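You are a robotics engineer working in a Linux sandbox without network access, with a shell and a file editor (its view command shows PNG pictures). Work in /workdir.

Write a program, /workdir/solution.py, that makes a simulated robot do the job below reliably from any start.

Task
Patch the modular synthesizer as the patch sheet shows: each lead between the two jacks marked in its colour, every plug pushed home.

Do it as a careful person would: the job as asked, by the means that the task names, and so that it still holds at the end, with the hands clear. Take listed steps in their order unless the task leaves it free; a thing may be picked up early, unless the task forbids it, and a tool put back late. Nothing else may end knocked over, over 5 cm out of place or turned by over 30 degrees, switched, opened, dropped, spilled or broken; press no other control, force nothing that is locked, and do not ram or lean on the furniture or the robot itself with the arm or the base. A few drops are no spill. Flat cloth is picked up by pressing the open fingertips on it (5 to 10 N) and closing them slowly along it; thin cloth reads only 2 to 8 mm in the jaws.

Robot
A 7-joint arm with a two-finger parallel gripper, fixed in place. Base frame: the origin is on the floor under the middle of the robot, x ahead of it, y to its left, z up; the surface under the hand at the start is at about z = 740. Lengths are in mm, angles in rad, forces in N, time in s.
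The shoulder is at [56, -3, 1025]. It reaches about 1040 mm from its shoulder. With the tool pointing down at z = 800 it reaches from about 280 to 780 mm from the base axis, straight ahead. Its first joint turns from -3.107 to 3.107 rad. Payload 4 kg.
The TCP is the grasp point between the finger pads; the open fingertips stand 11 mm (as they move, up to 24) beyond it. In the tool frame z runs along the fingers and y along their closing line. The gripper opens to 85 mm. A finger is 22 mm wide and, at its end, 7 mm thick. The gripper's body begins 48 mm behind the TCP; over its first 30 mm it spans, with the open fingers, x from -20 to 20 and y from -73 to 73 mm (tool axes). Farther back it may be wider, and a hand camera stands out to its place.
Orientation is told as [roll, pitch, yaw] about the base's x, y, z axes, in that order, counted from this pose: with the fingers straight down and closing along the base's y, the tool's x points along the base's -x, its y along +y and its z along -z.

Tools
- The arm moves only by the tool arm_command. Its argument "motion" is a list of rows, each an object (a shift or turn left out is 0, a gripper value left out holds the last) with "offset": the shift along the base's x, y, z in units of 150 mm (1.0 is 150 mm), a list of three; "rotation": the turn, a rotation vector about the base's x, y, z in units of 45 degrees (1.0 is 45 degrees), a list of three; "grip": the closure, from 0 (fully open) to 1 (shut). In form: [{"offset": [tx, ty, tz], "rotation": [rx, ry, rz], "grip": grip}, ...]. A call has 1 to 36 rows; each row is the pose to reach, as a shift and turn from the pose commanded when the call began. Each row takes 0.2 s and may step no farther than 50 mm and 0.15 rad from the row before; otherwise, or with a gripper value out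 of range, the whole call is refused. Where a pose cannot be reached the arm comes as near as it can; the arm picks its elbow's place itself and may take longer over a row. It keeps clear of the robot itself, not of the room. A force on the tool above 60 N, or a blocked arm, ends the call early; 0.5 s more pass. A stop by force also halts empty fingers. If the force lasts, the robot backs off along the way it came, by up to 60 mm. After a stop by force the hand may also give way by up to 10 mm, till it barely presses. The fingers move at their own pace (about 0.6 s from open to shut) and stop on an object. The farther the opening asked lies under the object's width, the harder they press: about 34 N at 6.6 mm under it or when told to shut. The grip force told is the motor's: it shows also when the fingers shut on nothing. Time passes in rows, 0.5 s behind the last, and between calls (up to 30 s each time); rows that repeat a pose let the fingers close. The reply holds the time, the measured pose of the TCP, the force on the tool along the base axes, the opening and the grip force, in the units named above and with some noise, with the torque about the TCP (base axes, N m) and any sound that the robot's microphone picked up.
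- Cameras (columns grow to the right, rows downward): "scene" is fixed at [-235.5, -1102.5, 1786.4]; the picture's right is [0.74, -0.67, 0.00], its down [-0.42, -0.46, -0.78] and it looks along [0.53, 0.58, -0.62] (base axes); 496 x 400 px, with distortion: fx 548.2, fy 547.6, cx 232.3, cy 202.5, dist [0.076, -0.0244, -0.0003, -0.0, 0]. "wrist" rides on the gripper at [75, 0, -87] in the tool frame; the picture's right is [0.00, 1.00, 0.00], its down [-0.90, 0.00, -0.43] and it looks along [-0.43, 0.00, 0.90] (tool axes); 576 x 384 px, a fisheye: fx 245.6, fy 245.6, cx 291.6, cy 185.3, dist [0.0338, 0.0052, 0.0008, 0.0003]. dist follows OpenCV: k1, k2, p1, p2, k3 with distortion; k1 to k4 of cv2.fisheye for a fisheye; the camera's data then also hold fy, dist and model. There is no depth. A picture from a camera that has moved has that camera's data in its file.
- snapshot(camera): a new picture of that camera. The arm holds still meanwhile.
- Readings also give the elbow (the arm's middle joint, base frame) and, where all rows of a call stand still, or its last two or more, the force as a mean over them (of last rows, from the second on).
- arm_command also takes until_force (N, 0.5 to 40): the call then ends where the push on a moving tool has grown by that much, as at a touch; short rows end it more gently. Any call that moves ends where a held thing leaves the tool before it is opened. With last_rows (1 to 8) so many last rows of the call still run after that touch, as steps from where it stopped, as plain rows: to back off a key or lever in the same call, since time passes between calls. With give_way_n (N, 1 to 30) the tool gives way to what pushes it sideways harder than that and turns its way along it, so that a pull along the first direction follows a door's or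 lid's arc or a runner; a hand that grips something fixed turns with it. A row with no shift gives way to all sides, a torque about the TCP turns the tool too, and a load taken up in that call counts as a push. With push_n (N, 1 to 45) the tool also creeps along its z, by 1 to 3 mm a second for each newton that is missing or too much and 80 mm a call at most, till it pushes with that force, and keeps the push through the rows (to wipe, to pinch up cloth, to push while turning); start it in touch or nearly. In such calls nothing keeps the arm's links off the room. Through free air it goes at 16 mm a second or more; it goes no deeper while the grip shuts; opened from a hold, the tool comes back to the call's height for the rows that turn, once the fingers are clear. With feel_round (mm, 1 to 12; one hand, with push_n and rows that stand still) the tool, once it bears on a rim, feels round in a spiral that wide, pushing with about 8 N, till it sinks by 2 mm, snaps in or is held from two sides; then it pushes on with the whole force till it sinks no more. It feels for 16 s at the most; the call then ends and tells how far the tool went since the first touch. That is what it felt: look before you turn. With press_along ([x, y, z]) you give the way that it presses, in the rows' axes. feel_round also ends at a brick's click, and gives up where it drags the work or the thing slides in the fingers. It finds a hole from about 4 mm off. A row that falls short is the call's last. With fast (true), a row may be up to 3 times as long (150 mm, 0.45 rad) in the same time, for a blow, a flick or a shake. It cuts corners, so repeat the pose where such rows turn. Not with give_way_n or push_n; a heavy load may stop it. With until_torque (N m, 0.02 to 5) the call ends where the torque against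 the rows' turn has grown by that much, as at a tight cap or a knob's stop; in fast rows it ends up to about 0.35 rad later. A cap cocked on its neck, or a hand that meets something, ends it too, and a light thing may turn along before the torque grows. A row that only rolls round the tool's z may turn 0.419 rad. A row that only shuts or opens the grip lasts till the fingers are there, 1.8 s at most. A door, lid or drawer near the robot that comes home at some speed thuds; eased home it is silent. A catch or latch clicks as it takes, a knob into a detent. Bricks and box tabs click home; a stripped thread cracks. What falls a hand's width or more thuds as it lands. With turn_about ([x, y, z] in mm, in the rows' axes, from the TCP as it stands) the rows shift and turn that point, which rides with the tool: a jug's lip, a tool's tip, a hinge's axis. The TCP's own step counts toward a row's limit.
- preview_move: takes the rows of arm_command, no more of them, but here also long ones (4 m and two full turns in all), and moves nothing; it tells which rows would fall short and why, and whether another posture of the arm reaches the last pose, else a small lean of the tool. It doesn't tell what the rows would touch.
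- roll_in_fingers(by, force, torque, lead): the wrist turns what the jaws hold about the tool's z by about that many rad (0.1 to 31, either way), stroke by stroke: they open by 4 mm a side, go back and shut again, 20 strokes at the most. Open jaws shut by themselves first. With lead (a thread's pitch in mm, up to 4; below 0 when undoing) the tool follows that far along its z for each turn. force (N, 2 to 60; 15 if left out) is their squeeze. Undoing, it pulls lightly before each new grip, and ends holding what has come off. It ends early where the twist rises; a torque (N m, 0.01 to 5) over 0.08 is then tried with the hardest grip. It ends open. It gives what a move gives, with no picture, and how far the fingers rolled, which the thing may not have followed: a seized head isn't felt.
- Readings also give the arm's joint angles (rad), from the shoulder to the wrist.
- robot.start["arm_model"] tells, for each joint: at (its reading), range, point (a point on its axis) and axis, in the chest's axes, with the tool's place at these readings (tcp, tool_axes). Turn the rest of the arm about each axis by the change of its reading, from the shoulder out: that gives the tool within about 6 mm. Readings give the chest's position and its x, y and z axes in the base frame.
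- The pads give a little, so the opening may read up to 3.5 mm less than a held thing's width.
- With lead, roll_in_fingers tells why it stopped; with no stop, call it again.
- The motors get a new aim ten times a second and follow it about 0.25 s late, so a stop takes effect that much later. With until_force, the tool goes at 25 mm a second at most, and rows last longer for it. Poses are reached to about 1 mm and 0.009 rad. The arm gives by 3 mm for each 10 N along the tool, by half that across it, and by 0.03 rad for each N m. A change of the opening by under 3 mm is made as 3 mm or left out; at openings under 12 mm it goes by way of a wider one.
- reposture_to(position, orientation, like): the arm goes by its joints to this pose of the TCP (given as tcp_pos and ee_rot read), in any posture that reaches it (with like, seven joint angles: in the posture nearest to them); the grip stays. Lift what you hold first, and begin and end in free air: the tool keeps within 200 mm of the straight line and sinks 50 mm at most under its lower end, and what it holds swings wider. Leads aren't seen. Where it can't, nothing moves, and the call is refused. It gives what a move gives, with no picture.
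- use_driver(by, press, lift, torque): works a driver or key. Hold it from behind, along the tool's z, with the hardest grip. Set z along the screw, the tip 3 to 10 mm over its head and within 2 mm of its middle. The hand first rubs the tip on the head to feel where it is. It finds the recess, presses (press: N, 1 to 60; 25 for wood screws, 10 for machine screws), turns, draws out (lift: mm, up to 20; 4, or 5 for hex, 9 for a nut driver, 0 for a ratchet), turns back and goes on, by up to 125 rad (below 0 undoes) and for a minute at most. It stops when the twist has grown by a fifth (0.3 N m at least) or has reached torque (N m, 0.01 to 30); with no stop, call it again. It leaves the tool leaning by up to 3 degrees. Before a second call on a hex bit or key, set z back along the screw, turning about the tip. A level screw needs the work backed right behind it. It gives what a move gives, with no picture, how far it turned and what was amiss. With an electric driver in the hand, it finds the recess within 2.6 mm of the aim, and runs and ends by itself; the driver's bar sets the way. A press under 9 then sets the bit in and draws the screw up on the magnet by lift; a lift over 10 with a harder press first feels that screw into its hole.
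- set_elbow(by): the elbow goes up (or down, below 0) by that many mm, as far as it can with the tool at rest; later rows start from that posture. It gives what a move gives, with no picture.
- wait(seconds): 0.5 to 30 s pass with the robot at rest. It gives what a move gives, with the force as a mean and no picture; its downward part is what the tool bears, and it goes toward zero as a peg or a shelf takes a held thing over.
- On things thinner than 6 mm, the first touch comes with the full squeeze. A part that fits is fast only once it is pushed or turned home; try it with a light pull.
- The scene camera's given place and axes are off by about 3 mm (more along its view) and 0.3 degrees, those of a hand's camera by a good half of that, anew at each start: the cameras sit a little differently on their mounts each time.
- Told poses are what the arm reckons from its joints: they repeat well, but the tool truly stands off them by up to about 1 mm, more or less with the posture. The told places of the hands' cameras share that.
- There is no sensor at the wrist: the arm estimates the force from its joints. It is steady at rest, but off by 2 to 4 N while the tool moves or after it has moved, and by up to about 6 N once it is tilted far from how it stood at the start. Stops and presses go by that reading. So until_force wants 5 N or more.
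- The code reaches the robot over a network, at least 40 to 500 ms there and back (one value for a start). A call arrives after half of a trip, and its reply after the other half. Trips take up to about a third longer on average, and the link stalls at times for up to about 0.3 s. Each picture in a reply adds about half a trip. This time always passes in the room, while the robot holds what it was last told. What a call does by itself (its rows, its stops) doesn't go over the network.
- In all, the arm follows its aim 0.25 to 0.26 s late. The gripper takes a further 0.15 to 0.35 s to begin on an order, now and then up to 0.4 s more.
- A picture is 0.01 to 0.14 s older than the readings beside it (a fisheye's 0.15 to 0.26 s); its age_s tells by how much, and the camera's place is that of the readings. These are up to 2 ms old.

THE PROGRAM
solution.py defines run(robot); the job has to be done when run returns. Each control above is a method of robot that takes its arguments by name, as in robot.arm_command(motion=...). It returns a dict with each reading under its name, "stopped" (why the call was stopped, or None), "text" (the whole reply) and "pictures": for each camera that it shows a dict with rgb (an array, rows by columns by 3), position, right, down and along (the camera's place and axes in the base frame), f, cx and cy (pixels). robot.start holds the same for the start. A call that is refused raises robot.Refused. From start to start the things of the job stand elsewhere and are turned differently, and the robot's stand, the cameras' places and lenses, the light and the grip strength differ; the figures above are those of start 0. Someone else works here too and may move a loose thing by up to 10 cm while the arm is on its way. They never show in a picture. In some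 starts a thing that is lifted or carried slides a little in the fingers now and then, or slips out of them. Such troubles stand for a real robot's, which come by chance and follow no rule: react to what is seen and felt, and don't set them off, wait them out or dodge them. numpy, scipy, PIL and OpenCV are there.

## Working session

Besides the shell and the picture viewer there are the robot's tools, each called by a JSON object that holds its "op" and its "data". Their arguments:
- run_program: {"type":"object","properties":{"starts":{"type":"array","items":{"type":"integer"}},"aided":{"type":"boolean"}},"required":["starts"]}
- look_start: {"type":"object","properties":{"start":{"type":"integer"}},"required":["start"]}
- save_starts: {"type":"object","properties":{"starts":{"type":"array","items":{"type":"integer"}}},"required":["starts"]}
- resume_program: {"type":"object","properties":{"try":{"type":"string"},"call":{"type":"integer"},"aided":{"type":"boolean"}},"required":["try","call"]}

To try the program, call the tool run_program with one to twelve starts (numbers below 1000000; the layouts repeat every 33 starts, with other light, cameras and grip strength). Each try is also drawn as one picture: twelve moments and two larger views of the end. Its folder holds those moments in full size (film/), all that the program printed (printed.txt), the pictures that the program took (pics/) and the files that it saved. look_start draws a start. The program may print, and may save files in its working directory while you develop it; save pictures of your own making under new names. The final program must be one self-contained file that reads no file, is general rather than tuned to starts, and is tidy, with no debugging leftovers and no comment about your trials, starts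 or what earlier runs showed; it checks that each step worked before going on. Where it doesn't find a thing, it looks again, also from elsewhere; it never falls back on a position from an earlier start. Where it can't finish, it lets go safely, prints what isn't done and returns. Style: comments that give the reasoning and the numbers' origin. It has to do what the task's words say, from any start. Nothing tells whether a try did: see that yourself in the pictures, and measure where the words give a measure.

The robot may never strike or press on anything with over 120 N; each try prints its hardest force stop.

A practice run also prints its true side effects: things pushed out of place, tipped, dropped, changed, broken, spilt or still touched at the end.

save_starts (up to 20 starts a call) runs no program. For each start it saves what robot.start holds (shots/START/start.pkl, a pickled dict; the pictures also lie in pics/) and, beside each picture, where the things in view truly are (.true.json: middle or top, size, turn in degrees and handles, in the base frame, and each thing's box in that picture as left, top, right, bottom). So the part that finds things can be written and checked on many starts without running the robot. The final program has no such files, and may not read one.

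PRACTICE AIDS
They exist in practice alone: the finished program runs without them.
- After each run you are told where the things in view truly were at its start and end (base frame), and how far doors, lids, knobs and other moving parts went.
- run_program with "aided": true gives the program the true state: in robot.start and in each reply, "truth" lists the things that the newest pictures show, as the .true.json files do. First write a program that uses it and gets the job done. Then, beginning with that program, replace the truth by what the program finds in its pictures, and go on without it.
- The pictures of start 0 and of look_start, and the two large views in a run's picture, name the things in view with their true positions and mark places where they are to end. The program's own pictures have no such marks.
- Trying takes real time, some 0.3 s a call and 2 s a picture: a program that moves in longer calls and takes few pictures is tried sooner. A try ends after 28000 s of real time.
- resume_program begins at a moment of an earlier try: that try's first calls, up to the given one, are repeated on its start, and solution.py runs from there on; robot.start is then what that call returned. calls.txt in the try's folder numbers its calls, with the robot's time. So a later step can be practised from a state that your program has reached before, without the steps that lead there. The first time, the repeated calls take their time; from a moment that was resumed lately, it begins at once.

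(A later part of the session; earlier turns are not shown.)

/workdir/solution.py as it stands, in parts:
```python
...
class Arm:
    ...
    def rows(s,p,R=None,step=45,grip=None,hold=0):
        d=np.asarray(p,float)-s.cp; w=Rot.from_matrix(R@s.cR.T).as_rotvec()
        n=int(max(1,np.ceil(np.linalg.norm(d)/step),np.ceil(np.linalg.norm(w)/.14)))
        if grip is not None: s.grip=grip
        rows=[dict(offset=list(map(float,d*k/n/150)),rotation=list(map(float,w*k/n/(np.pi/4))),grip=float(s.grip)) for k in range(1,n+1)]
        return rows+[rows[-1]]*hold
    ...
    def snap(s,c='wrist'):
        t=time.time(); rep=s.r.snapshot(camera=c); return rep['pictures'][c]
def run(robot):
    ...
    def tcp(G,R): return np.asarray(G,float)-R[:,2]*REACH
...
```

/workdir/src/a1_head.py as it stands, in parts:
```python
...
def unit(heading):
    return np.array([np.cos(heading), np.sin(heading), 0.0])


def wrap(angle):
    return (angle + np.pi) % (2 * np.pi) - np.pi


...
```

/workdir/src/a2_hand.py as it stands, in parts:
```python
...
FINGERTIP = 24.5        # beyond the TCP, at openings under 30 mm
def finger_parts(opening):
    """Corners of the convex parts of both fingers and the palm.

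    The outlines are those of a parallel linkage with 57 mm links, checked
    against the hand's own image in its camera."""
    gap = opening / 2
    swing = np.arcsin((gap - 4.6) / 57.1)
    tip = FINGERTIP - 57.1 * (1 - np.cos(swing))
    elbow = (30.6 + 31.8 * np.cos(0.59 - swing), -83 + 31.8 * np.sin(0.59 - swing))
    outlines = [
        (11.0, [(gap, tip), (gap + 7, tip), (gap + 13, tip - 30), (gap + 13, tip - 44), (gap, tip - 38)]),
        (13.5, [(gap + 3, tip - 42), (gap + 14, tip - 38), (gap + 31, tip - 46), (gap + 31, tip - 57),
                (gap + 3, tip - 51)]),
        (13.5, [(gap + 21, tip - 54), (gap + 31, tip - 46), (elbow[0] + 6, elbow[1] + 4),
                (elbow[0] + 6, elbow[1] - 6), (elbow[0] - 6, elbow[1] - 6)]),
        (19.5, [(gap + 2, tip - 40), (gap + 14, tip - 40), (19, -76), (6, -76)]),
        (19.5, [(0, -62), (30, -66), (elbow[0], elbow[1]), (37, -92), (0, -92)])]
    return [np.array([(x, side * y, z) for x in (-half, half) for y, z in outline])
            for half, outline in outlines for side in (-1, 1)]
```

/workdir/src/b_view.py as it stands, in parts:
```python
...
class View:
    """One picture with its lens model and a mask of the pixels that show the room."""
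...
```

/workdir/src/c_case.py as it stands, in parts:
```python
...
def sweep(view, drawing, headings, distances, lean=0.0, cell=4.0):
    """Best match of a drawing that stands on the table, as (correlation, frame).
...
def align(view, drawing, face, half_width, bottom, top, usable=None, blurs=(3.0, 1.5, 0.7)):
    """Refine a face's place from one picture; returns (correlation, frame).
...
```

View /workdir/v/a.png

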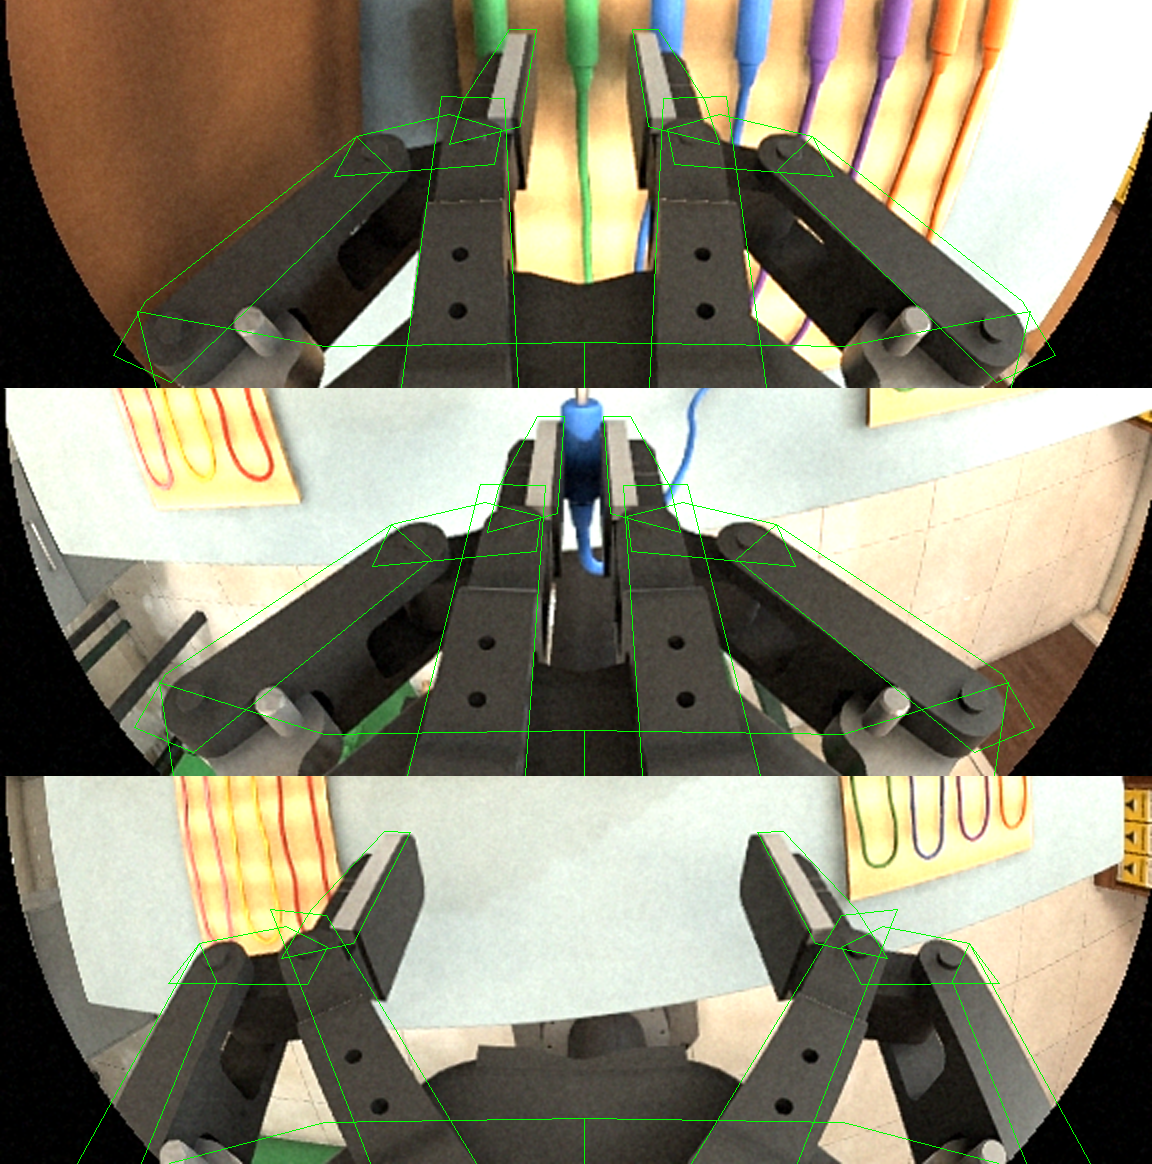

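```bash
cd /workdir && python3 - <<'E'
s=open('src/a2_hand.py').read()
s=s.replace("(gap + 7, tip), (gap + 13, tip - 30), (gap + 13, tip - 44)","(gap + 7, tip), (gap + 12, tip - 13), (gap + 13, tip - 44)")
s=s.replace("[(0, -62), (30, -66), (elbow[0], elbow[1]), (37, -92), (0, -92)]","[(0, -48), (20, -48), (elbow[0], elbow[1]), (37, -92), (0, -92)]")
open('src/a2_hand.py','w').write(s)
E
cat > src/e_arm.py <<'E'
# ---- Moving the arm -------------------------------------------------------------
HAND_DOWN = np.diag([-1.0, 1.0, -1.0])      # the tool's axes where ee_rot reads zero
WRIST_BACK = 309.5                          # TCP to wrist centre, from the arm's model


class Trouble(Exception):
    """A step did not go as planned; the caller makes the hand safe and tries anew."""


class Pose:
    """The hand, told by the middle of its fingertips.

    The fingers close across `heading`, and the camera is on that side. `tilt`
    leans the wrist back from it; `roll` leans the wrist to the right."""

    def __init__(self, tips, heading, tilt=0.0, roll=0.0):
        self.tips, self.heading, self.tilt, self.roll = np.array(tips, float), heading, tilt, roll
        self.axes = Rotation.from_euler("ZXY", [heading, roll, -tilt]).as_matrix() @ np.diag([1.0, -1, -1])
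        self.tcp = self.tips - FINGERTIP * self.axes[:, 2]
        self.wrist = self.tcp - WRIST_BACK * self.axes[:, 2]

    @classmethod
    def of_tool(cls, tcp, axes):
        heading, roll, lift = Rotation.from_matrix(axes @ np.diag([1.0, -1, -1])).as_euler("ZXY")
        return cls(tcp + FINGERTIP * axes[:, 2], heading, -lift, roll)

    @classmethod
    def placing(cls, tool_point, target, heading, tilt=0.0, roll=0.0):
        """The pose that brings a point of the tool frame to `target`."""
        pose = cls(np.zeros(3), heading, tilt, roll)
        return pose.shifted(target - pose.point(tool_point))

    def point(self, tool_points):
        return self.tcp + np.asarray(tool_points) @ self.axes.T

    def shifted(self, by):
        return Pose(self.tips + by, self.heading, self.tilt, self.roll)

    def at_height(self, z):
        return self.shifted((z - self.tips[2]) * UP)


class Arm:
    def __init__(self, robot):
        self.robot = robot
        self.opening = 85.0
        self._read(robot.start)
        self.aim = self.pose
        model = robot.start["arm_model"]
        self.shoulder = np.array(robot.start["chest position"]) + [*model["point"][0][:2], 0]

    def _read(self, reply):
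        self.reply = reply
        axes = Rotation.from_euler("xyz", reply["ee_rot"]).as_matrix() @ HAND_DOWN
        self.pose = Pose.of_tool(np.array(reply["tcp_pos"], float), axes)
        self.force = np.array(reply["force"], float)
        self.width = reply["grip_width"]
        self.heard = " ".join(line for line in reply["text"].splitlines() if line.startswith("heard"))

    def bearing(self, point):
        return np.arctan2(*(np.asarray(point) - self.shoulder)[1::-1])

    def twist(self, pose):
        """About how far the last joint is turned from its middle at this pose."""
        return wrap(pose.heading - self.bearing(pose.wrist))

    def reaches(self, pose):
        # Links of 421 and 314 mm span 243 to 735 mm within the elbow's range;
        # the last joint ends at 175 degrees. Each bound keeps a margin.
        span = np.linalg.norm(pose.wrist - self.shoulder)
        return 256 < span < 724 and abs(self.twist(pose)) < rad(160)

    def route(self, waypoints, step):
        """Poses at most `step` mm and 0.12 rad apart; the last joint never wraps round."""
        def numbers(pose):
            return np.array([*pose.tips, self.bearing(pose.wrist) + self.twist(pose), pose.tilt, pose.roll])

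        poses, last = [], numbers(self.aim)
        for waypoint in waypoints:
            change = numbers(waypoint) - last
            turn = np.abs(change[3:]).sum()
            count = int(max(1, np.ceil((np.linalg.norm(change[:3]) + FINGERTIP * turn) / step), np.ceil(turn / 0.12)))
            poses += [Pose(p[:3], *p[3:]) for p in last + np.outer(np.arange(1, count + 1) / count, change)]
            last = last + change
        return poses

    def move(self, *waypoints, step=45.0, opening=None, hold=0, **options):
        """Go through the waypoints; returns why the robot stopped early, if an option let it."""
        if opening is not None:
            self.opening = opening
        poses = self.route(waypoints or [self.aim], step)
        poses += poses[-1:] * hold
        while poses:
            rows, start = [], self.aim
            while poses and len(rows) < 36:
                turn = Rotation.from_matrix(poses[0].axes @ start.axes.T).as_rotvec()
                if np.linalg.norm(turn) > 2.8:      # a rotation vector jumps at half a turn
                    break
                self.aim = poses.pop(0)
                rows.append({"offset": ((self.aim.tcp - start.tcp) / 150).tolist(),
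                             "rotation": (turn / (np.pi / 4)).tolist(), "grip": 1 - self.opening / 85})
            self._read(self.robot.arm_command(motion=rows, **options))
            stopped = self.reply["stopped"]
            short = np.linalg.norm(self.pose.tips - self.aim.tips) > 12
            if stopped or short or "push_n" in options:
                self.aim = self.pose
            if stopped and ("limit" in stopped or "blocked" in stopped or not options):
                raise Trouble(stopped)
            if stopped or "push_n" in options:
                return stopped
            if short:
                raise Trouble("the arm fell short of its aim")
        return None

    def unwind(self, pose):
        """Go by the joints to `pose`, elbow up and the last joint near its middle."""
        bearing = self.bearing(pose.wrist)
        like = [-bearing, 0.4, 0.0, 1.5, 0.0, 1.2, -self.twist(pose)]
        orientation = Rotation.from_matrix(pose.axes @ HAND_DOWN).as_euler("xyz")
        self._read(self.robot.reposture_to(position=pose.tcp.tolist(), orientation=orientation.tolist(),
                                           like=[float(angle) for angle in like]))
        self.aim = self.pose

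    def look(self, camera="wrist"):
        view = View(self.robot.snapshot(camera=camera)["pictures"][camera], self.width)
        if view.fisheye:
            # At rest in free air, the hand is where it was told to be: renew the
            # book-keeping of the commanded pose, which each stop blurs a little.
            self.aim = self.pose = Pose.of_tool(view.tcp, view.tool_axes)
        return view


E
cat src/*.py > solution.py; cat >> solution.py <<'E'
def run(robot):
    arm=Arm(robot)
    v=View(robot.start['pictures']['scene'])
    sc,f=sweep(v,PANEL,rad(np.arange(-75,76,3)),np.arange(330,850,5))
    s2,f=align(v,PANEL,f,165,792,886,blurs=(1.5,.7))
    s3,f=align(View(robot.start['pictures']['wrist']),PANEL,f,165,792,886,blurs=(1.5,.7))
    P=[t for t in robot.start['truth'] if 'plug' in t['name']]
    arm.unwind(Pose(f.point(0,90,1040),f.heading,0))
    def q(s): print(s,arm.reply['joint angles'],(arm.pose.tips-arm.aim.tips).round(1),round(arm.twist(arm.pose),2),round(arm.bearing(arm.pose.wrist),2))
    q('unwound')
    def first(c): return next(p for p in c if arm.reaches(p))
    arm.move(first(Pose(f.point(0,d,900),f.heading,rad(t)) for t,d in ((30,110),(25,110),(22,100),(18,100),(15,90))),hold=2,opening=24); v=arm.look(); q('look')
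    s,f=align(v,PANEL,f,165,792,886); print(s,f.xy,f.heading,align.state,np.degrees(arm.aim.tilt))
    arm.move(first(Pose(f.point(-260,60,920),f.heading,rad(t)) for t in (15,10,5,0)),hold=2); arm.look()
    t=[t for t in P if t['name'].startswith('yellow')][0]
    arm.move(Pose(np.array(t['centre'])*[1,1,0]+[0,0,900],rad(t['yaw']+90),rad(10)),Pose(np.array(t['centre'])*[1,1,0]+[0,0,800],rad(t['yaw']+90),rad(10)),hold=2); arm.look()
    arm.move(arm.aim.at_height(920),first(Pose(f.point(u,60,920),f.heading,rad(15)) for u in (290,250,200)),hold=2); arm.look(); q('right')
    t=[t for t in P if t['name'].startswith('blue')][0]
    arm.move(Pose(np.array(t['centre'])*[1,1,0]+[0,0,900],rad(t['yaw']+90),rad(10)),Pose(np.array(t['centre'])*[1,1,0]+[0,0,800],rad(t['yaw']+90),rad(10)),hold=2); arm.look()
    c=f.point(414,-170,930)
    h=[f.heading-rad(a) for a in (15,25,35,45)]
    arm.move(arm.aim.at_height(920),first(Pose(c*[1,1,0]-200*unit(a)+[0,0,930],a,rad(65)) for a in h),hold=2); arm.look(); q('sheet')
E
```

```text
(no output)
```

{"op": "run_program", "data": {"starts": [0,1,3,5,8,11,14,16], "aided": true}}

```text
start 0: the program ran to its end; ended at 29 s after 13 calls; force stops 0; side effects: none; picture: runs/008_start0/film.png
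truly, at the start (base frame, mm): red synthesizer lead middle [381.0, 107.0, 750.0]; red mini jack plug middle [504.0, 122.0, 753.0], turned -90.0 degrees; red mini jack plug middle [504.0, 92.0, 753.0], turned -90.0 degrees; orange synthesizer lead middle [381.0, -542.0, 750.0]; orange mini jack plug middle [504.0, -527.0, 753.0], turned -90.0 degrees; orange mini jack plug middle [504.0, -557.0, 753.0], turned -90.0 degrees; blue synthesizer lead middle [381.0, -426.0, 750.0]; blue mini jack plug middle [504.0, -411.0, 753.0], turned -90.0 degrees; blue mini jack plug middle [504.0, -441.0, 753.0], turned -90.0 degrees; purple synthesizer lead middle [381.0, -484.0, 750.0]; purple mini jack plug middle [504.0, -469.0, 753.0], turned -90.0 degrees; purple mini jack plug middle [504.0, -499.0, 753.0], turned -90.0 degrees; yellow synthesizer lead middle [381.0, 165.0, 750.0]; yellow mini jack plug middle [504.0, 180.0, 753.0], turned -90.0 degrees; yellow mini jack plug middle [504.0, 150.0, 753.0], turned -90.0 degrees; green synthesizer lead middle [381.0, -368.0, 750.0]
truly, at the end (base frame, mm): red synthesizer lead middle [381.0, 107.0, 750.0]; red mini jack plug middle [504.0, 122.0, 753.0], turned -90.0 degrees; red mini jack plug middle [504.0, 92.0, 753.0], turned -90.0 degrees; orange synthesizer lead middle [381.0, -542.0, 750.0]; orange mini jack plug middle [504.0, -527.0, 753.0], turned -90.0 degrees; orange mini jack plug middle [504.0, -557.0, 753.0], turned -90.0 degrees; blue synthesizer lead middle [381.0, -426.0, 750.0]; blue mini jack plug middle [504.0, -411.0, 753.0], turned -90.0 degrees; blue mini jack plug middle [504.0, -441.0, 753.0], turned -90.0 degrees; purple synthesizer lead middle [381.0, -484.0, 750.0]; purple mini jack plug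 middle [504.0, -469.0, 753.0], turned -90.0 degrees; purple mini jack plug middle [504.0, -499.0, 753.0], turned -90.0 degrees; yellow synthesizer lead middle [381.0, 165.0, 750.0]; yellow mini jack plug middle [504.0, 180.0, 753.0], turned -90.0 degrees; yellow mini jack plug middle [504.0, 150.0, 753.0], turned -90.0 degrees; green synthesizer lead middle [381.0, -368.0, 750.0]
unwound [-0.375, 0.12, -0.047, 1.669, 0.005, 1.347, 0.344] [0. 0. 0.] 0.35 -0.33
look [-0.548, 0.033, 0.056, 2.421, -0.674, 0.414, 1.213] [0. 0. 0.] 0.62 -0.6
0.9422013116999078 [ 490.21714687 -113.87104622] 0.02106039433121842 [-0.2935777   1.75175914 -0.14530397 -1.22979197] 24.94742152618545
right [-0.991, 0.545, -0.052, 1.501, -0.234, 0.955, 1.089] [0. 0. 0.] 0.97 -0.95
sheet [-1.993, 1.185, -1.264, 1.916, -0.979, -0.054, 2.246] [0. 0. 0.] 1.04 -1.28

start 1: the program ran to its end; ended at 29 s after 13 calls; force stops 0; side effects: none; picture: runs/008_start1/film.png
truly, at the start (base frame, mm): red synthesizer lead middle [487.0, -123.0, 750.0]; red mini jack plug middle [584.0, -199.0, 753.0], turned -135.0 degrees; red mini jack plug middle [563.0, -220.0, 753.0], turned -135.0 degrees; orange synthesizer lead middle [9.0, -569.0, 750.0]; orange mini jack plug middle [109.0, -642.0, 753.0], turned -133.0 degrees; orange mini jack plug middle [89.0, -664.0, 753.0], turned -133.0 degrees; blue synthesizer lead middle [88.0, -484.0, 750.0]; blue mini jack plug middle [188.0, -557.0, 753.0], turned -133.0 degrees; blue mini jack plug middle [168.0, -579.0, 753.0], turned -133.0 degrees; purple synthesizer lead middle [49.0, -527.0, 750.0]; purple mini jack plug middle [149.0, -599.0, 753.0], turned -133.0 degrees; purple mini jack plug middle [128.0, -621.0, 753.0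], turned -133.0 degrees; yellow synthesizer lead middle [528.0, -82.0, 750.0]; yellow mini jack plug middle [625.0, -158.0, 753.0], turned -135.0 degrees; yellow mini jack plug middle [604.0, -179.0, 753.0], turned -135.0 degrees; green synthesizer lead middle [128.0, -442.0, 750.0]
truly, at the end (base frame, mm): red synthesizer lead middle [487.0, -123.0, 750.0]; red mini jack plug middle [584.0, -199.0, 753.0], turned -135.0 degrees; red mini jack plug middle [563.0, -220.0, 753.0], turned -135.0 degrees; orange synthesizer lead middle [9.0, -569.0, 750.0]; orange mini jack plug middle [109.0, -642.0, 753.0], turned -133.0 degrees; orange mini jack plug middle [89.0, -664.0, 753.0], turned -133.0 degrees; blue synthesizer lead middle [88.0, -484.0, 750.0]; blue mini jack plug middle [188.0, -557.0, 753.0], turned -133.0 degrees; blue mini jack plug middle [168.0, -579.0, 753.0], turned -133.0 degrees; purple synthesizer lead middle [49.0, -527.0, 750.0]; purple mini jack plug middle [149.0, -599.0, 753.0], turned -133.0 degrees; purple mini jack plug middle [128.0, -621.0, 753.0], turned -133.0 degrees; yellow synthesizer lead middle [528.0, -82.0, 750.0]; yellow mini jack plug middle [625.0, -158.0, 753.0], turned -135.0 degrees; yellow mini jack plug middle [604.0, -179.0, 753.0], turned -135.0 degrees; green synthesizer lead middle [128.0, -442.0, 750.0]
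unwound [-0.131, 0.136, 0.798, 1.689, -0.098, 1.356, 0.119] [0. 0. 0.] -0.01 -0.81
look [-0.082, -0.033, 0.733, 2.48, 0.084, 0.251, -0.079] [0. 0. 0.] -0.02 -0.81
0.9395587891340915 [ 369.67188996 -325.65198367] -0.8228737047658131 [-2.88119525  1.62787092  0.14145319 -0.02291225] 24.99159192459653
right [-1.304, 0.386, 0.38, 1.789, -0.443, 0.864, 1.094] [0. 0. 0.] 0.76 -1.58
sheet [-1.93, 0.581, 0.024, 2.309, -2.162, 0.99, 2.906] [0. 0. 0.] 0.86 -1.94

start 3: the program ran to its end; ended at 29 s after 13 calls; force stops 0; side effects: none; picture: runs/008_start3/film.png
truly, at the start (base frame, mm): red synthesizer lead middle [194.0, 487.0, 750.0]; red mini jack plug middle [270.0, 584.0, 753.0], turned -45.0 degrees; red mini jack plug middle [291.0, 563.0, 753.0], turned -45.0 degrees; orange synthesizer lead middle [650.0, 17.0, 750.0]; orange mini jack plug middle [718.0, 120.0, 753.0], turned -40.0 degrees; orange mini jack plug middle [741.0, 101.0, 753.0], turned -40.0 degrees; blue synthesizer lead middle [562.0, 92.0, 750.0]; blue mini jack plug middle [630.0, 195.0, 753.0], turned -40.0 degrees; blue mini jack plug middle [653.0, 176.0, 753.0], turned -40.0 degrees; purple synthesizer lead middle [606.0, 55.0, 750.0]; purple mini jack plug middle [674.0, 158.0, 753.0], turned -40.0 degrees; purple mini jack plug middle [697.0, 138.0, 753.0], turned -40.0 degrees; yellow synthesizer lead middle [153.0, 528.0, 750.0]; yellow mini jack plug middle [229.0, 625.0, 753.0], turned -45.0 degrees; yellow mini jack plug middle [250.0, 604.0, 753.0], turned -45.0 degrees; green synthesizer lead middle [518.0, 129.0, 750.0]
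truly, at the end (base frame, mm): red synthesizer lead middle [194.0, 487.0, 750.0]; orange synthesizer lead middle [650.0, 17.0, 750.0]; orange mini jack plug middle [718.0, 120.0, 753.0], turned -40.0 degrees; orange mini jack plug middle [741.0, 101.0, 753.0], turned -40.0 degrees; blue synthesizer lead middle [562.0, 92.0, 750.0]; blue mini jack plug middle [630.0, 195.0, 753.0], turned -40.0 degrees; blue mini jack plug middle [653.0, 176.0, 753.0], turned -40.0 degrees; purple synthesizer lead middle [606.0, 55.0, 750.0]; purple mini jack plug middle [674.0, 158.0, 753.0], turned -40.0 degrees; purple mini jack plug middle [697.0, 138.0, 753.0], turned -40.0 degrees; green synthesizer lead middle [518.0, 129.0, 750.0]; green mini jack plug middle [609.0, 213.0, 753.0], turned -40.0 degrees; lead board middle [599.0, 91.0, 744.0], turned -40.0 degrees; patch sheet middle [860.0, 235.0, 873.0], turned -51.0 degrees; modular synthesizer middle [436.0, 404.0, 813.0], turned -43.0 degrees
unwound [0.19, 0.337, -0.878, 1.52, 0.258, 1.41, -0.26] [0. 0. 0.] -0.0 0.82
look [-0.016, 0.143, -0.897, 2.429, 0.93, 0.148, -0.922] [0. 0. 0.] -0.0 0.82
0.9463795181732618 [395.05884128 363.36382921] 0.819768186777232 [-1.6728571   3.69173189  0.23682808  1.80422115] 30.32656265814661
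right [-0.548, 0.749, -1.173, 1.635, 0.707, 0.997, 0.054] [0. 0. 0.] 0.69 0.13
sheet [-0.604, 0.698, -0.579, 2.22, 0.684, -0.67, 0.108] [0. 0. 0.] 0.74 -0.18

start 5: the program ran to its end; ended at 31 s after 13 calls; force stops 0; side effects: none; picture: runs/008_start5/film.png
truly, at the start (base frame, mm): red synthesizer lead middle [416.0, -194.0, 750.0]; red mini jack plug middle [513.0, -270.0, 753.0], turned -135.0 degrees; red mini jack plug middle [492.0, -291.0, 753.0], turned -135.0 degrees; orange synthesizer lead middle [-43.0, -653.0, 750.0]; orange mini jack plug middle [55.0, -729.0, 753.0], turned -135.0 degrees; orange mini jack plug middle [33.0, -750.0, 753.0], turned -135.0 degrees; blue synthesizer lead middle [39.0, -571.0, 750.0]; blue mini jack plug middle [137.0, -647.0, 753.0], turned -135.0 degrees; blue mini jack plug middle [115.0, -668.0, 753.0], turned -135.0 degrees; purple synthesizer lead middle [-2.0, -612.0, 750.0]; purple mini jack plug middle [96.0, -688.0, 753.0], turned -135.0 degrees; purple mini jack plug middle [74.0, -709.0, 753.0], turned -135.0 degrees; yellow synthesizer lead middle [457.0, -153.0, 750.0]; yellow mini jack plug middle [554.0, -229.0, 753.0], turned -135.0 degrees; yellow mini jack plug middle [533.0, -250.0, 753.0], turned -135.0 degrees; green synthesizer lead middle [80.0, -530.0, 750.0]
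truly, at the end (base frame, mm): red synthesizer lead middle [416.0, -194.0, 750.0]; red mini jack plug middle [513.0, -270.0, 753.0], turned -135.0 degrees; red mini jack plug middle [492.0, -291.0, 753.0], turned -135.0 degrees; orange synthesizer lead middle [-43.0, -653.0, 750.0]; orange mini jack plug middle [55.0, -729.0, 753.0], turned -135.0 degrees; orange mini jack plug middle [33.0, -750.0, 753.0], turned -135.0 degrees; blue synthesizer lead middle [39.0, -571.0, 750.0]; blue mini jack plug middle [137.0, -647.0, 753.0], turned -135.0 degrees; blue mini jack plug middle [115.0, -668.0, 753.0], turned -135.0 degrees; purple synthesizer lead middle [-2.0, -612.0, 750.0]; purple mini jack plug middle [96.0, -688.0, 753.0], turned -135.0 degrees; purple mini jack plug middle [74.0, -709.0, 753.0], turned -135.0 degrees; yellow synthesizer lead middle [457.0, -153.0, 750.0]; yellow mini jack plug middle [554.0, -229.0, 753.0], turned -135.0 degrees; yellow mini jack plug middle [533.0, -250.0, 753.0], turned -135.0 degrees; green synthesizer lead middle [80.0, -530.0, 750.0]
unwound [-0.41, 0.414, 0.998, 1.445, -0.346, 1.468, 0.67] [0. 0. 0.] 0.33 -1.06
look [-0.555, 0.236, 0.883, 2.318, -1.171, 0.536, 1.656] [0. 0. 0.] 0.56 -1.29
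0.9485420125528852 [ 343.15502115 -443.66020126] -0.7342869976421021 [-2.75069175  1.07242305  0.02344206 -2.1788249 ] 29.804440713006358
right [-1.148, 0.82, 0.949, 1.26, -0.909, 1.314, 1.379] [0. 0. 0.] 0.86 -1.6
sheet [-1.51, 0.819, 0.583, 1.801, -1.997, 1.176, 2.347] [0. 0. 0.] 0.89 -1.88

start 8: the program ran to its end; ended at 34 s after 13 calls; force stops 0; side effects: none; picture: runs/008_start8/film.png
truly, at the start (base frame, mm): red synthesizer lead middle [487.0, -194.0, 750.0]; red mini jack plug middle [584.0, -270.0, 753.0], turned -135.0 degrees; red mini jack plug middle [563.0, -291.0, 753.0], turned -135.0 degrees; orange synthesizer lead middle [28.0, -662.0, 750.0]; orange mini jack plug middle [130.0, -731.0, 753.0], turned -131.0 degrees; orange mini jack plug middle [110.0, -754.0, 753.0], turned -131.0 degrees; blue synthesizer lead middle [104.0, -574.0, 750.0]; blue mini jack plug middle [206.0, -644.0, 753.0], turned -131.0 degrees; blue mini jack plug middle [186.0, -667.0, 753.0], turned -131.0 degrees; purple synthesizer lead middle [66.0, -618.0, 750.0]; purple mini jack plug middle [168.0, -688.0, 753.0], turned -131.0 degrees; purple mini jack plug middle [148.0, -710.0, 753.0], turned -131.0 degrees; yellow synthesizer lead middle [528.0, -153.0, 750.0]; yellow mini jack plug middle [625.0, -229.0, 753.0], turned -135.0 degrees; yellow mini jack plug middle [604.0, -250.0, 753.0], turned -135.0 degrees; green synthesizer lead middle [142.0, -531.0, 750.0]
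truly, at the end (base frame, mm): red synthesizer lead middle [487.0, -194.0, 750.0]; red mini jack plug middle [584.0, -270.0, 753.0], turned -135.0 degrees; red mini jack plug middle [563.0, -291.0, 753.0], turned -135.0 degrees; orange synthesizer lead middle [28.0, -662.0, 750.0]; orange mini jack plug middle [130.0, -731.0, 753.0], turned -131.0 degrees; orange mini jack plug middle [110.0, -754.0, 753.0], turned -131.0 degrees; blue synthesizer lead middle [104.0, -574.0, 750.0]; blue mini jack plug middle [206.0, -644.0, 753.0], turned -131.0 degrees; blue mini jack plug middle [186.0, -667.0, 753.0], turned -131.0 degrees; purple synthesizer lead middle [66.0, -618.0, 750.0]; purple mini jack plug middle [168.0, -688.0, 753.0], turned -131.0 degrees; purple mini jack plug middle [148.0, -710.0, 753.0], turned -131.0 degrees; yellow synthesizer lead middle [528.0, -153.0, 750.0]; yellow mini jack plug middle [625.0, -229.0, 753.0], turned -135.0 degrees; yellow mini jack plug middle [604.0, -250.0, 753.0], turned -135.0 degrees; green synthesizer lead middle [142.0, -531.0, 750.0]
unwound [-0.239, 0.347, 0.993, 1.52, -0.29, 1.429, 0.476] [0. 0. 0.] 0.17 -0.93
look [-0.211, 0.157, 0.984, 2.409, -1.154, 0.354, 1.44] [0. 0. 0.] 0.31 -1.08
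0.9482928238904438 [ 376.19835491 -397.49673436] -0.7650415228775642 [-3.84845981  1.30457308  0.06150093 -4.64143309] 29.890231441979836
right [-0.984, 0.717, 1.009, 1.496, -0.89, 1.215, 1.389] [0. 0. 0.] 0.79 -1.55
sheet [-1.389, 0.757, 0.667, 2.037, -2.1, 1.23, 2.464] [0. 0. 0.] 0.82 -1.85

start 11: the program ran to its end; ended at 35 s after 13 calls; force stops 0; side effects: none; picture: runs/008_start11/film.png
truly, at the start (base frame, mm): red synthesizer lead middle [437.0, 353.0, 750.0]; red mini jack plug middle [560.0, 370.0, 753.0], turned -89.0 degrees; orange synthesizer lead middle [431.0, -292.0, 750.0]; orange mini jack plug middle [554.0, -277.0, 753.0], turned -90.0 degrees; orange mini jack plug middle [554.0, -307.0, 753.0], turned -90.0 degrees; blue synthesizer lead middle [431.0, -176.0, 750.0]; blue mini jack plug middle [554.0, -161.0, 753.0], turned -90.0 degrees; blue mini jack plug middle [554.0, -191.0, 753.0], turned -90.0 degrees; purple synthesizer lead middle [431.0, -234.0, 750.0]; purple mini jack plug middle [554.0, -219.0, 753.0], turned -90.0 degrees; purple mini jack plug middle [554.0, -249.0, 753.0], turned -90.0 degrees; yellow synthesizer lead middle [436.0, 411.0, 750.0]; yellow mini jack plug middle [559.0, 428.0, 753.0], turned -89.0 degrees; yellow mini jack plug middle [559.0, 398.0, 753.0], turned -89.0 degrees; green synthesizer lead middle [431.0, -118.0, 750.0]; green mini jack plug middle [554.0, -103.0, 753.0], turned -90.0 degrees
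truly, at the end (base frame, mm): red synthesizer lead middle [437.0, 353.0, 750.0]; red mini jack plug middle [560.0, 370.0, 753.0], turned -89.0 degrees; orange synthesizer lead middle [431.0, -292.0, 750.0]; orange mini jack plug middle [554.0, -277.0, 753.0], turned -90.0 degrees; orange mini jack plug middle [554.0, -307.0, 753.0], turned -90.0 degrees; blue synthesizer lead middle [431.0, -176.0, 750.0]; blue mini jack plug middle [554.0, -161.0, 753.0], turned -90.0 degrees; blue mini jack plug middle [554.0, -191.0, 753.0], turned -90.0 degrees; purple synthesizer lead middle [431.0, -234.0, 750.0]; purple mini jack plug middle [554.0, -219.0, 753.0], turned -90.0 degrees; purple mini jack plug middle [554.0, -249.0, 753.0], turned -90.0 degrees; yellow synthesizer lead middle [436.0, 411.0, 750.0]; yellow mini jack plug middle [559.0, 428.0, 753.0], turned -89.0 degrees; yellow mini jack plug middle [559.0, 398.0, 753.0], turned -89.0 degrees; green synthesizer lead middle [431.0, -118.0, 750.0]; green mini jack plug middle [554.0, -103.0, 753.0], turned -90.0 degrees
unwound [0.593, 0.164, 0.253, 1.621, -0.04, 1.365, -0.497] [0. 0. 0.] -0.55 0.38
look [1.204, 0.12, 0.443, 2.395, 0.89, 0.473, -1.712] [0. 0. 0.] -0.97 0.81
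0.944626701127695 [498.13420013 127.47434978] -0.16654214274234017 [-1.30649963  0.37349952 -0.14610085  0.23463985] 29.92808890830219
right [-0.201, 0.089, 0.326, 2.18, -0.195, 0.646, 0.496] [0. 0. 0.] 0.33 -0.5
sheet [1.185, 0.887, 1.21, 2.475, -0.969, -0.305, -0.298] [0. 0. 0.] -1.34 0.39

start 14: the program crashed; ended at 23 s after 8 calls; force stops 0; side effects: none; picture: runs/008_start14/film.png
truly, at the start (base frame, mm): red synthesizer lead middle [381.0, 7.0, 750.0]; red mini jack plug middle [504.0, 22.0, 753.0], turned -90.0 degrees; red mini jack plug middle [504.0, -8.0, 753.0], turned -90.0 degrees; orange synthesizer lead middle [416.0, -670.0, 750.0]; orange mini jack plug middle [528.0, -618.0, 753.0], turned -72.0 degrees; orange mini jack plug middle [537.0, -647.0, 753.0], turned -72.0 degrees; blue synthesizer lead middle [380.0, -559.0, 750.0]; blue mini jack plug middle [493.0, -508.0, 753.0], turned -72.0 degrees; blue mini jack plug middle [502.0, -536.0, 753.0], turned -72.0 degrees; purple synthesizer lead middle [398.0, -615.0, 750.0]; purple mini jack plug middle [510.0, -563.0, 753.0], turned -72.0 degrees; purple mini jack plug middle [520.0, -592.0, 753.0], turned -72.0 degrees; yellow synthesizer lead middle [381.0, 65.0, 750.0]; yellow mini jack plug middle [504.0, 80.0, 753.0], turned -90.0 degrees; yellow mini jack plug middle [504.0, 50.0, 753.0], turned -90.0 degrees; green synthesizer lead middle [363.0, -505.0, 750.0]
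truly, at the end (base frame, mm): red synthesizer lead middle [381.0, 7.0, 750.0]; red mini jack plug middle [504.0, 22.0, 753.0], turned -90.0 degrees; red mini jack plug middle [504.0, -8.0, 753.0], turned -90.0 degrees; orange synthesizer lead middle [416.0, -670.0, 750.0]; orange mini jack plug middle [528.0, -618.0, 753.0], turned -72.0 degrees; orange mini jack plug middle [537.0, -647.0, 753.0], turned -72.0 degrees; blue synthesizer lead middle [380.0, -559.0, 750.0]; blue mini jack plug middle [493.0, -508.0, 753.0], turned -72.0 degrees; blue mini jack plug middle [502.0, -536.0, 753.0], turned -72.0 degrees; purple synthesizer lead middle [398.0, -615.0, 750.0]; purple mini jack plug middle [510.0, -563.0, 753.0], turned -72.0 degrees; purple mini jack plug middle [520.0, -592.0, 753.0], turned -72.0 degrees; yellow synthesizer lead middle [381.0, 65.0, 750.0]; yellow mini jack plug middle [504.0, 80.0, 753.0], turned -90.0 degrees; yellow mini jack plug middle [504.0, 50.0, 753.0], turned -90.0 degrees; green synthesizer lead middle [363.0, -505.0, 750.0]
unwound [-0.665, 0.147, -0.033, 1.641, 0.003, 1.36, 0.66] [0. 0. 0.] 0.66 -0.63
look [-1.349, 0.152, -0.255, 2.36, -0.885, 0.572, 1.866] [0. 0. 0.] 1.13 -1.11
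0.9509406454646435 [ 451.26018035 -213.85918275] 0.026650835803538938 [-0.38526811  5.44115727  0.26582747  2.43779106] 30.287830221630625
Traceback (most recent call last):
  File "solution.py", line 442, in run
    arm.move(arm.aim.at_height(920),first(Pose(f.point(u,60,920),f.heading,rad(15)) for u in (290,250,200)),hold=2); arm.look(); q('right')
    ~~~~~~~~^^^^^^^^^^^^^^^^^^^^^^^^^^^^^^^^^^^^^^^^^^^^^^^^^^^^^^^^^^^^^^^^^^^^^^^^^^^^^^^^^^^^^^^^^^^^^^^^^^^^^^^
  File "solution.py", line 405, in move
    raise Trouble("the arm fell short of its aim")
<run_path>.Trouble: the arm fell short of its aim

start 16: the program ran to its end; ended at 33 s after 13 calls; force stops 0; side effects: none; picture: runs/008_start16/film.png
truly, at the start (base frame, mm): red synthesizer lead middle [264.0, 487.0, 750.0]; red mini jack plug middle [341.0, 584.0, 753.0], turned -45.0 degrees; red mini jack plug middle [362.0, 563.0, 753.0], turned -45.0 degrees; orange synthesizer lead middle [720.0, 32.0, 750.0]; orange mini jack plug middle [798.0, 128.0, 753.0], turned -46.0 degrees; orange mini jack plug middle [818.0, 106.0, 753.0], turned -46.0 degrees; blue synthesizer lead middle [639.0, 115.0, 750.0]; blue mini jack plug middle [717.0, 211.0, 753.0], turned -46.0 degrees; blue mini jack plug middle [738.0, 189.0, 753.0], turned -46.0 degrees; purple synthesizer lead middle [680.0, 73.0, 750.0]; purple mini jack plug middle [757.0, 169.0, 753.0], turned -46.0 degrees; purple mini jack plug middle [778.0, 148.0, 753.0], turned -46.0 degrees; yellow synthesizer lead middle [223.0, 528.0, 750.0]; yellow mini jack plug middle [300.0, 625.0, 753.0], turned -45.0 degrees; yellow mini jack plug middle [321.0, 604.0, 753.0], turned -45.0 degrees; green synthesizer lead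 middle [599.0, 157.0, 750.0]
truly, at the end (base frame, mm): red synthesizer lead middle [264.0, 487.0, 750.0]; red mini jack plug middle [341.0, 584.0, 753.0], turned -45.0 degrees; red mini jack plug middle [362.0, 563.0, 753.0], turned -45.0 degrees; orange synthesizer lead middle [720.0, 32.0, 750.0]; orange mini jack plug middle [798.0, 128.0, 753.0], turned -46.0 degrees; orange mini jack plug middle [818.0, 106.0, 753.0], turned -46.0 degrees; blue synthesizer lead middle [639.0, 115.0, 750.0]; blue mini jack plug middle [717.0, 211.0, 753.0], turned -46.0 degrees; blue mini jack plug middle [738.0, 189.0, 753.0], turned -46.0 degrees; purple synthesizer lead middle [680.0, 73.0, 750.0]; purple mini jack plug middle [757.0, 169.0, 753.0], turned -46.0 degrees; purple mini jack plug middle [778.0, 148.0, 753.0], turned -46.0 degrees; yellow synthesizer lead middle [223.0, 528.0, 750.0]; yellow mini jack plug middle [300.0, 625.0, 753.0], turned -45.0 degrees; yellow mini jack plug middle [321.0, 604.0, 753.0], turned -45.0 degrees; green synthesizer lead middle [599.0, 157.0, 750.0]
unwound [0.26, 0.579, -0.867, 1.199, 0.431, 1.545, -0.232] [0. 0. 0.] 0.1 0.72
look [-0.147, 0.485, -1.077, 2.159, 1.183, 0.426, -0.977] [0. 0. 0.] 0.15 0.67
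0.9502097177766651 [492.22938558 391.12384612] 0.8187451429308521 [ 0.40969503 -2.13763401  0.14512145  0.51624035] 29.95645630640493
right [-0.367, 0.963, -1.21, 1.26, 0.862, 1.203, 0.079] [0. 0. 0.] 0.66 0.16
sheet [-0.312, 0.738, -0.34, 1.915, 0.819, -0.592, -0.215] [0. 0. 0.] 0.63 -0.08
```

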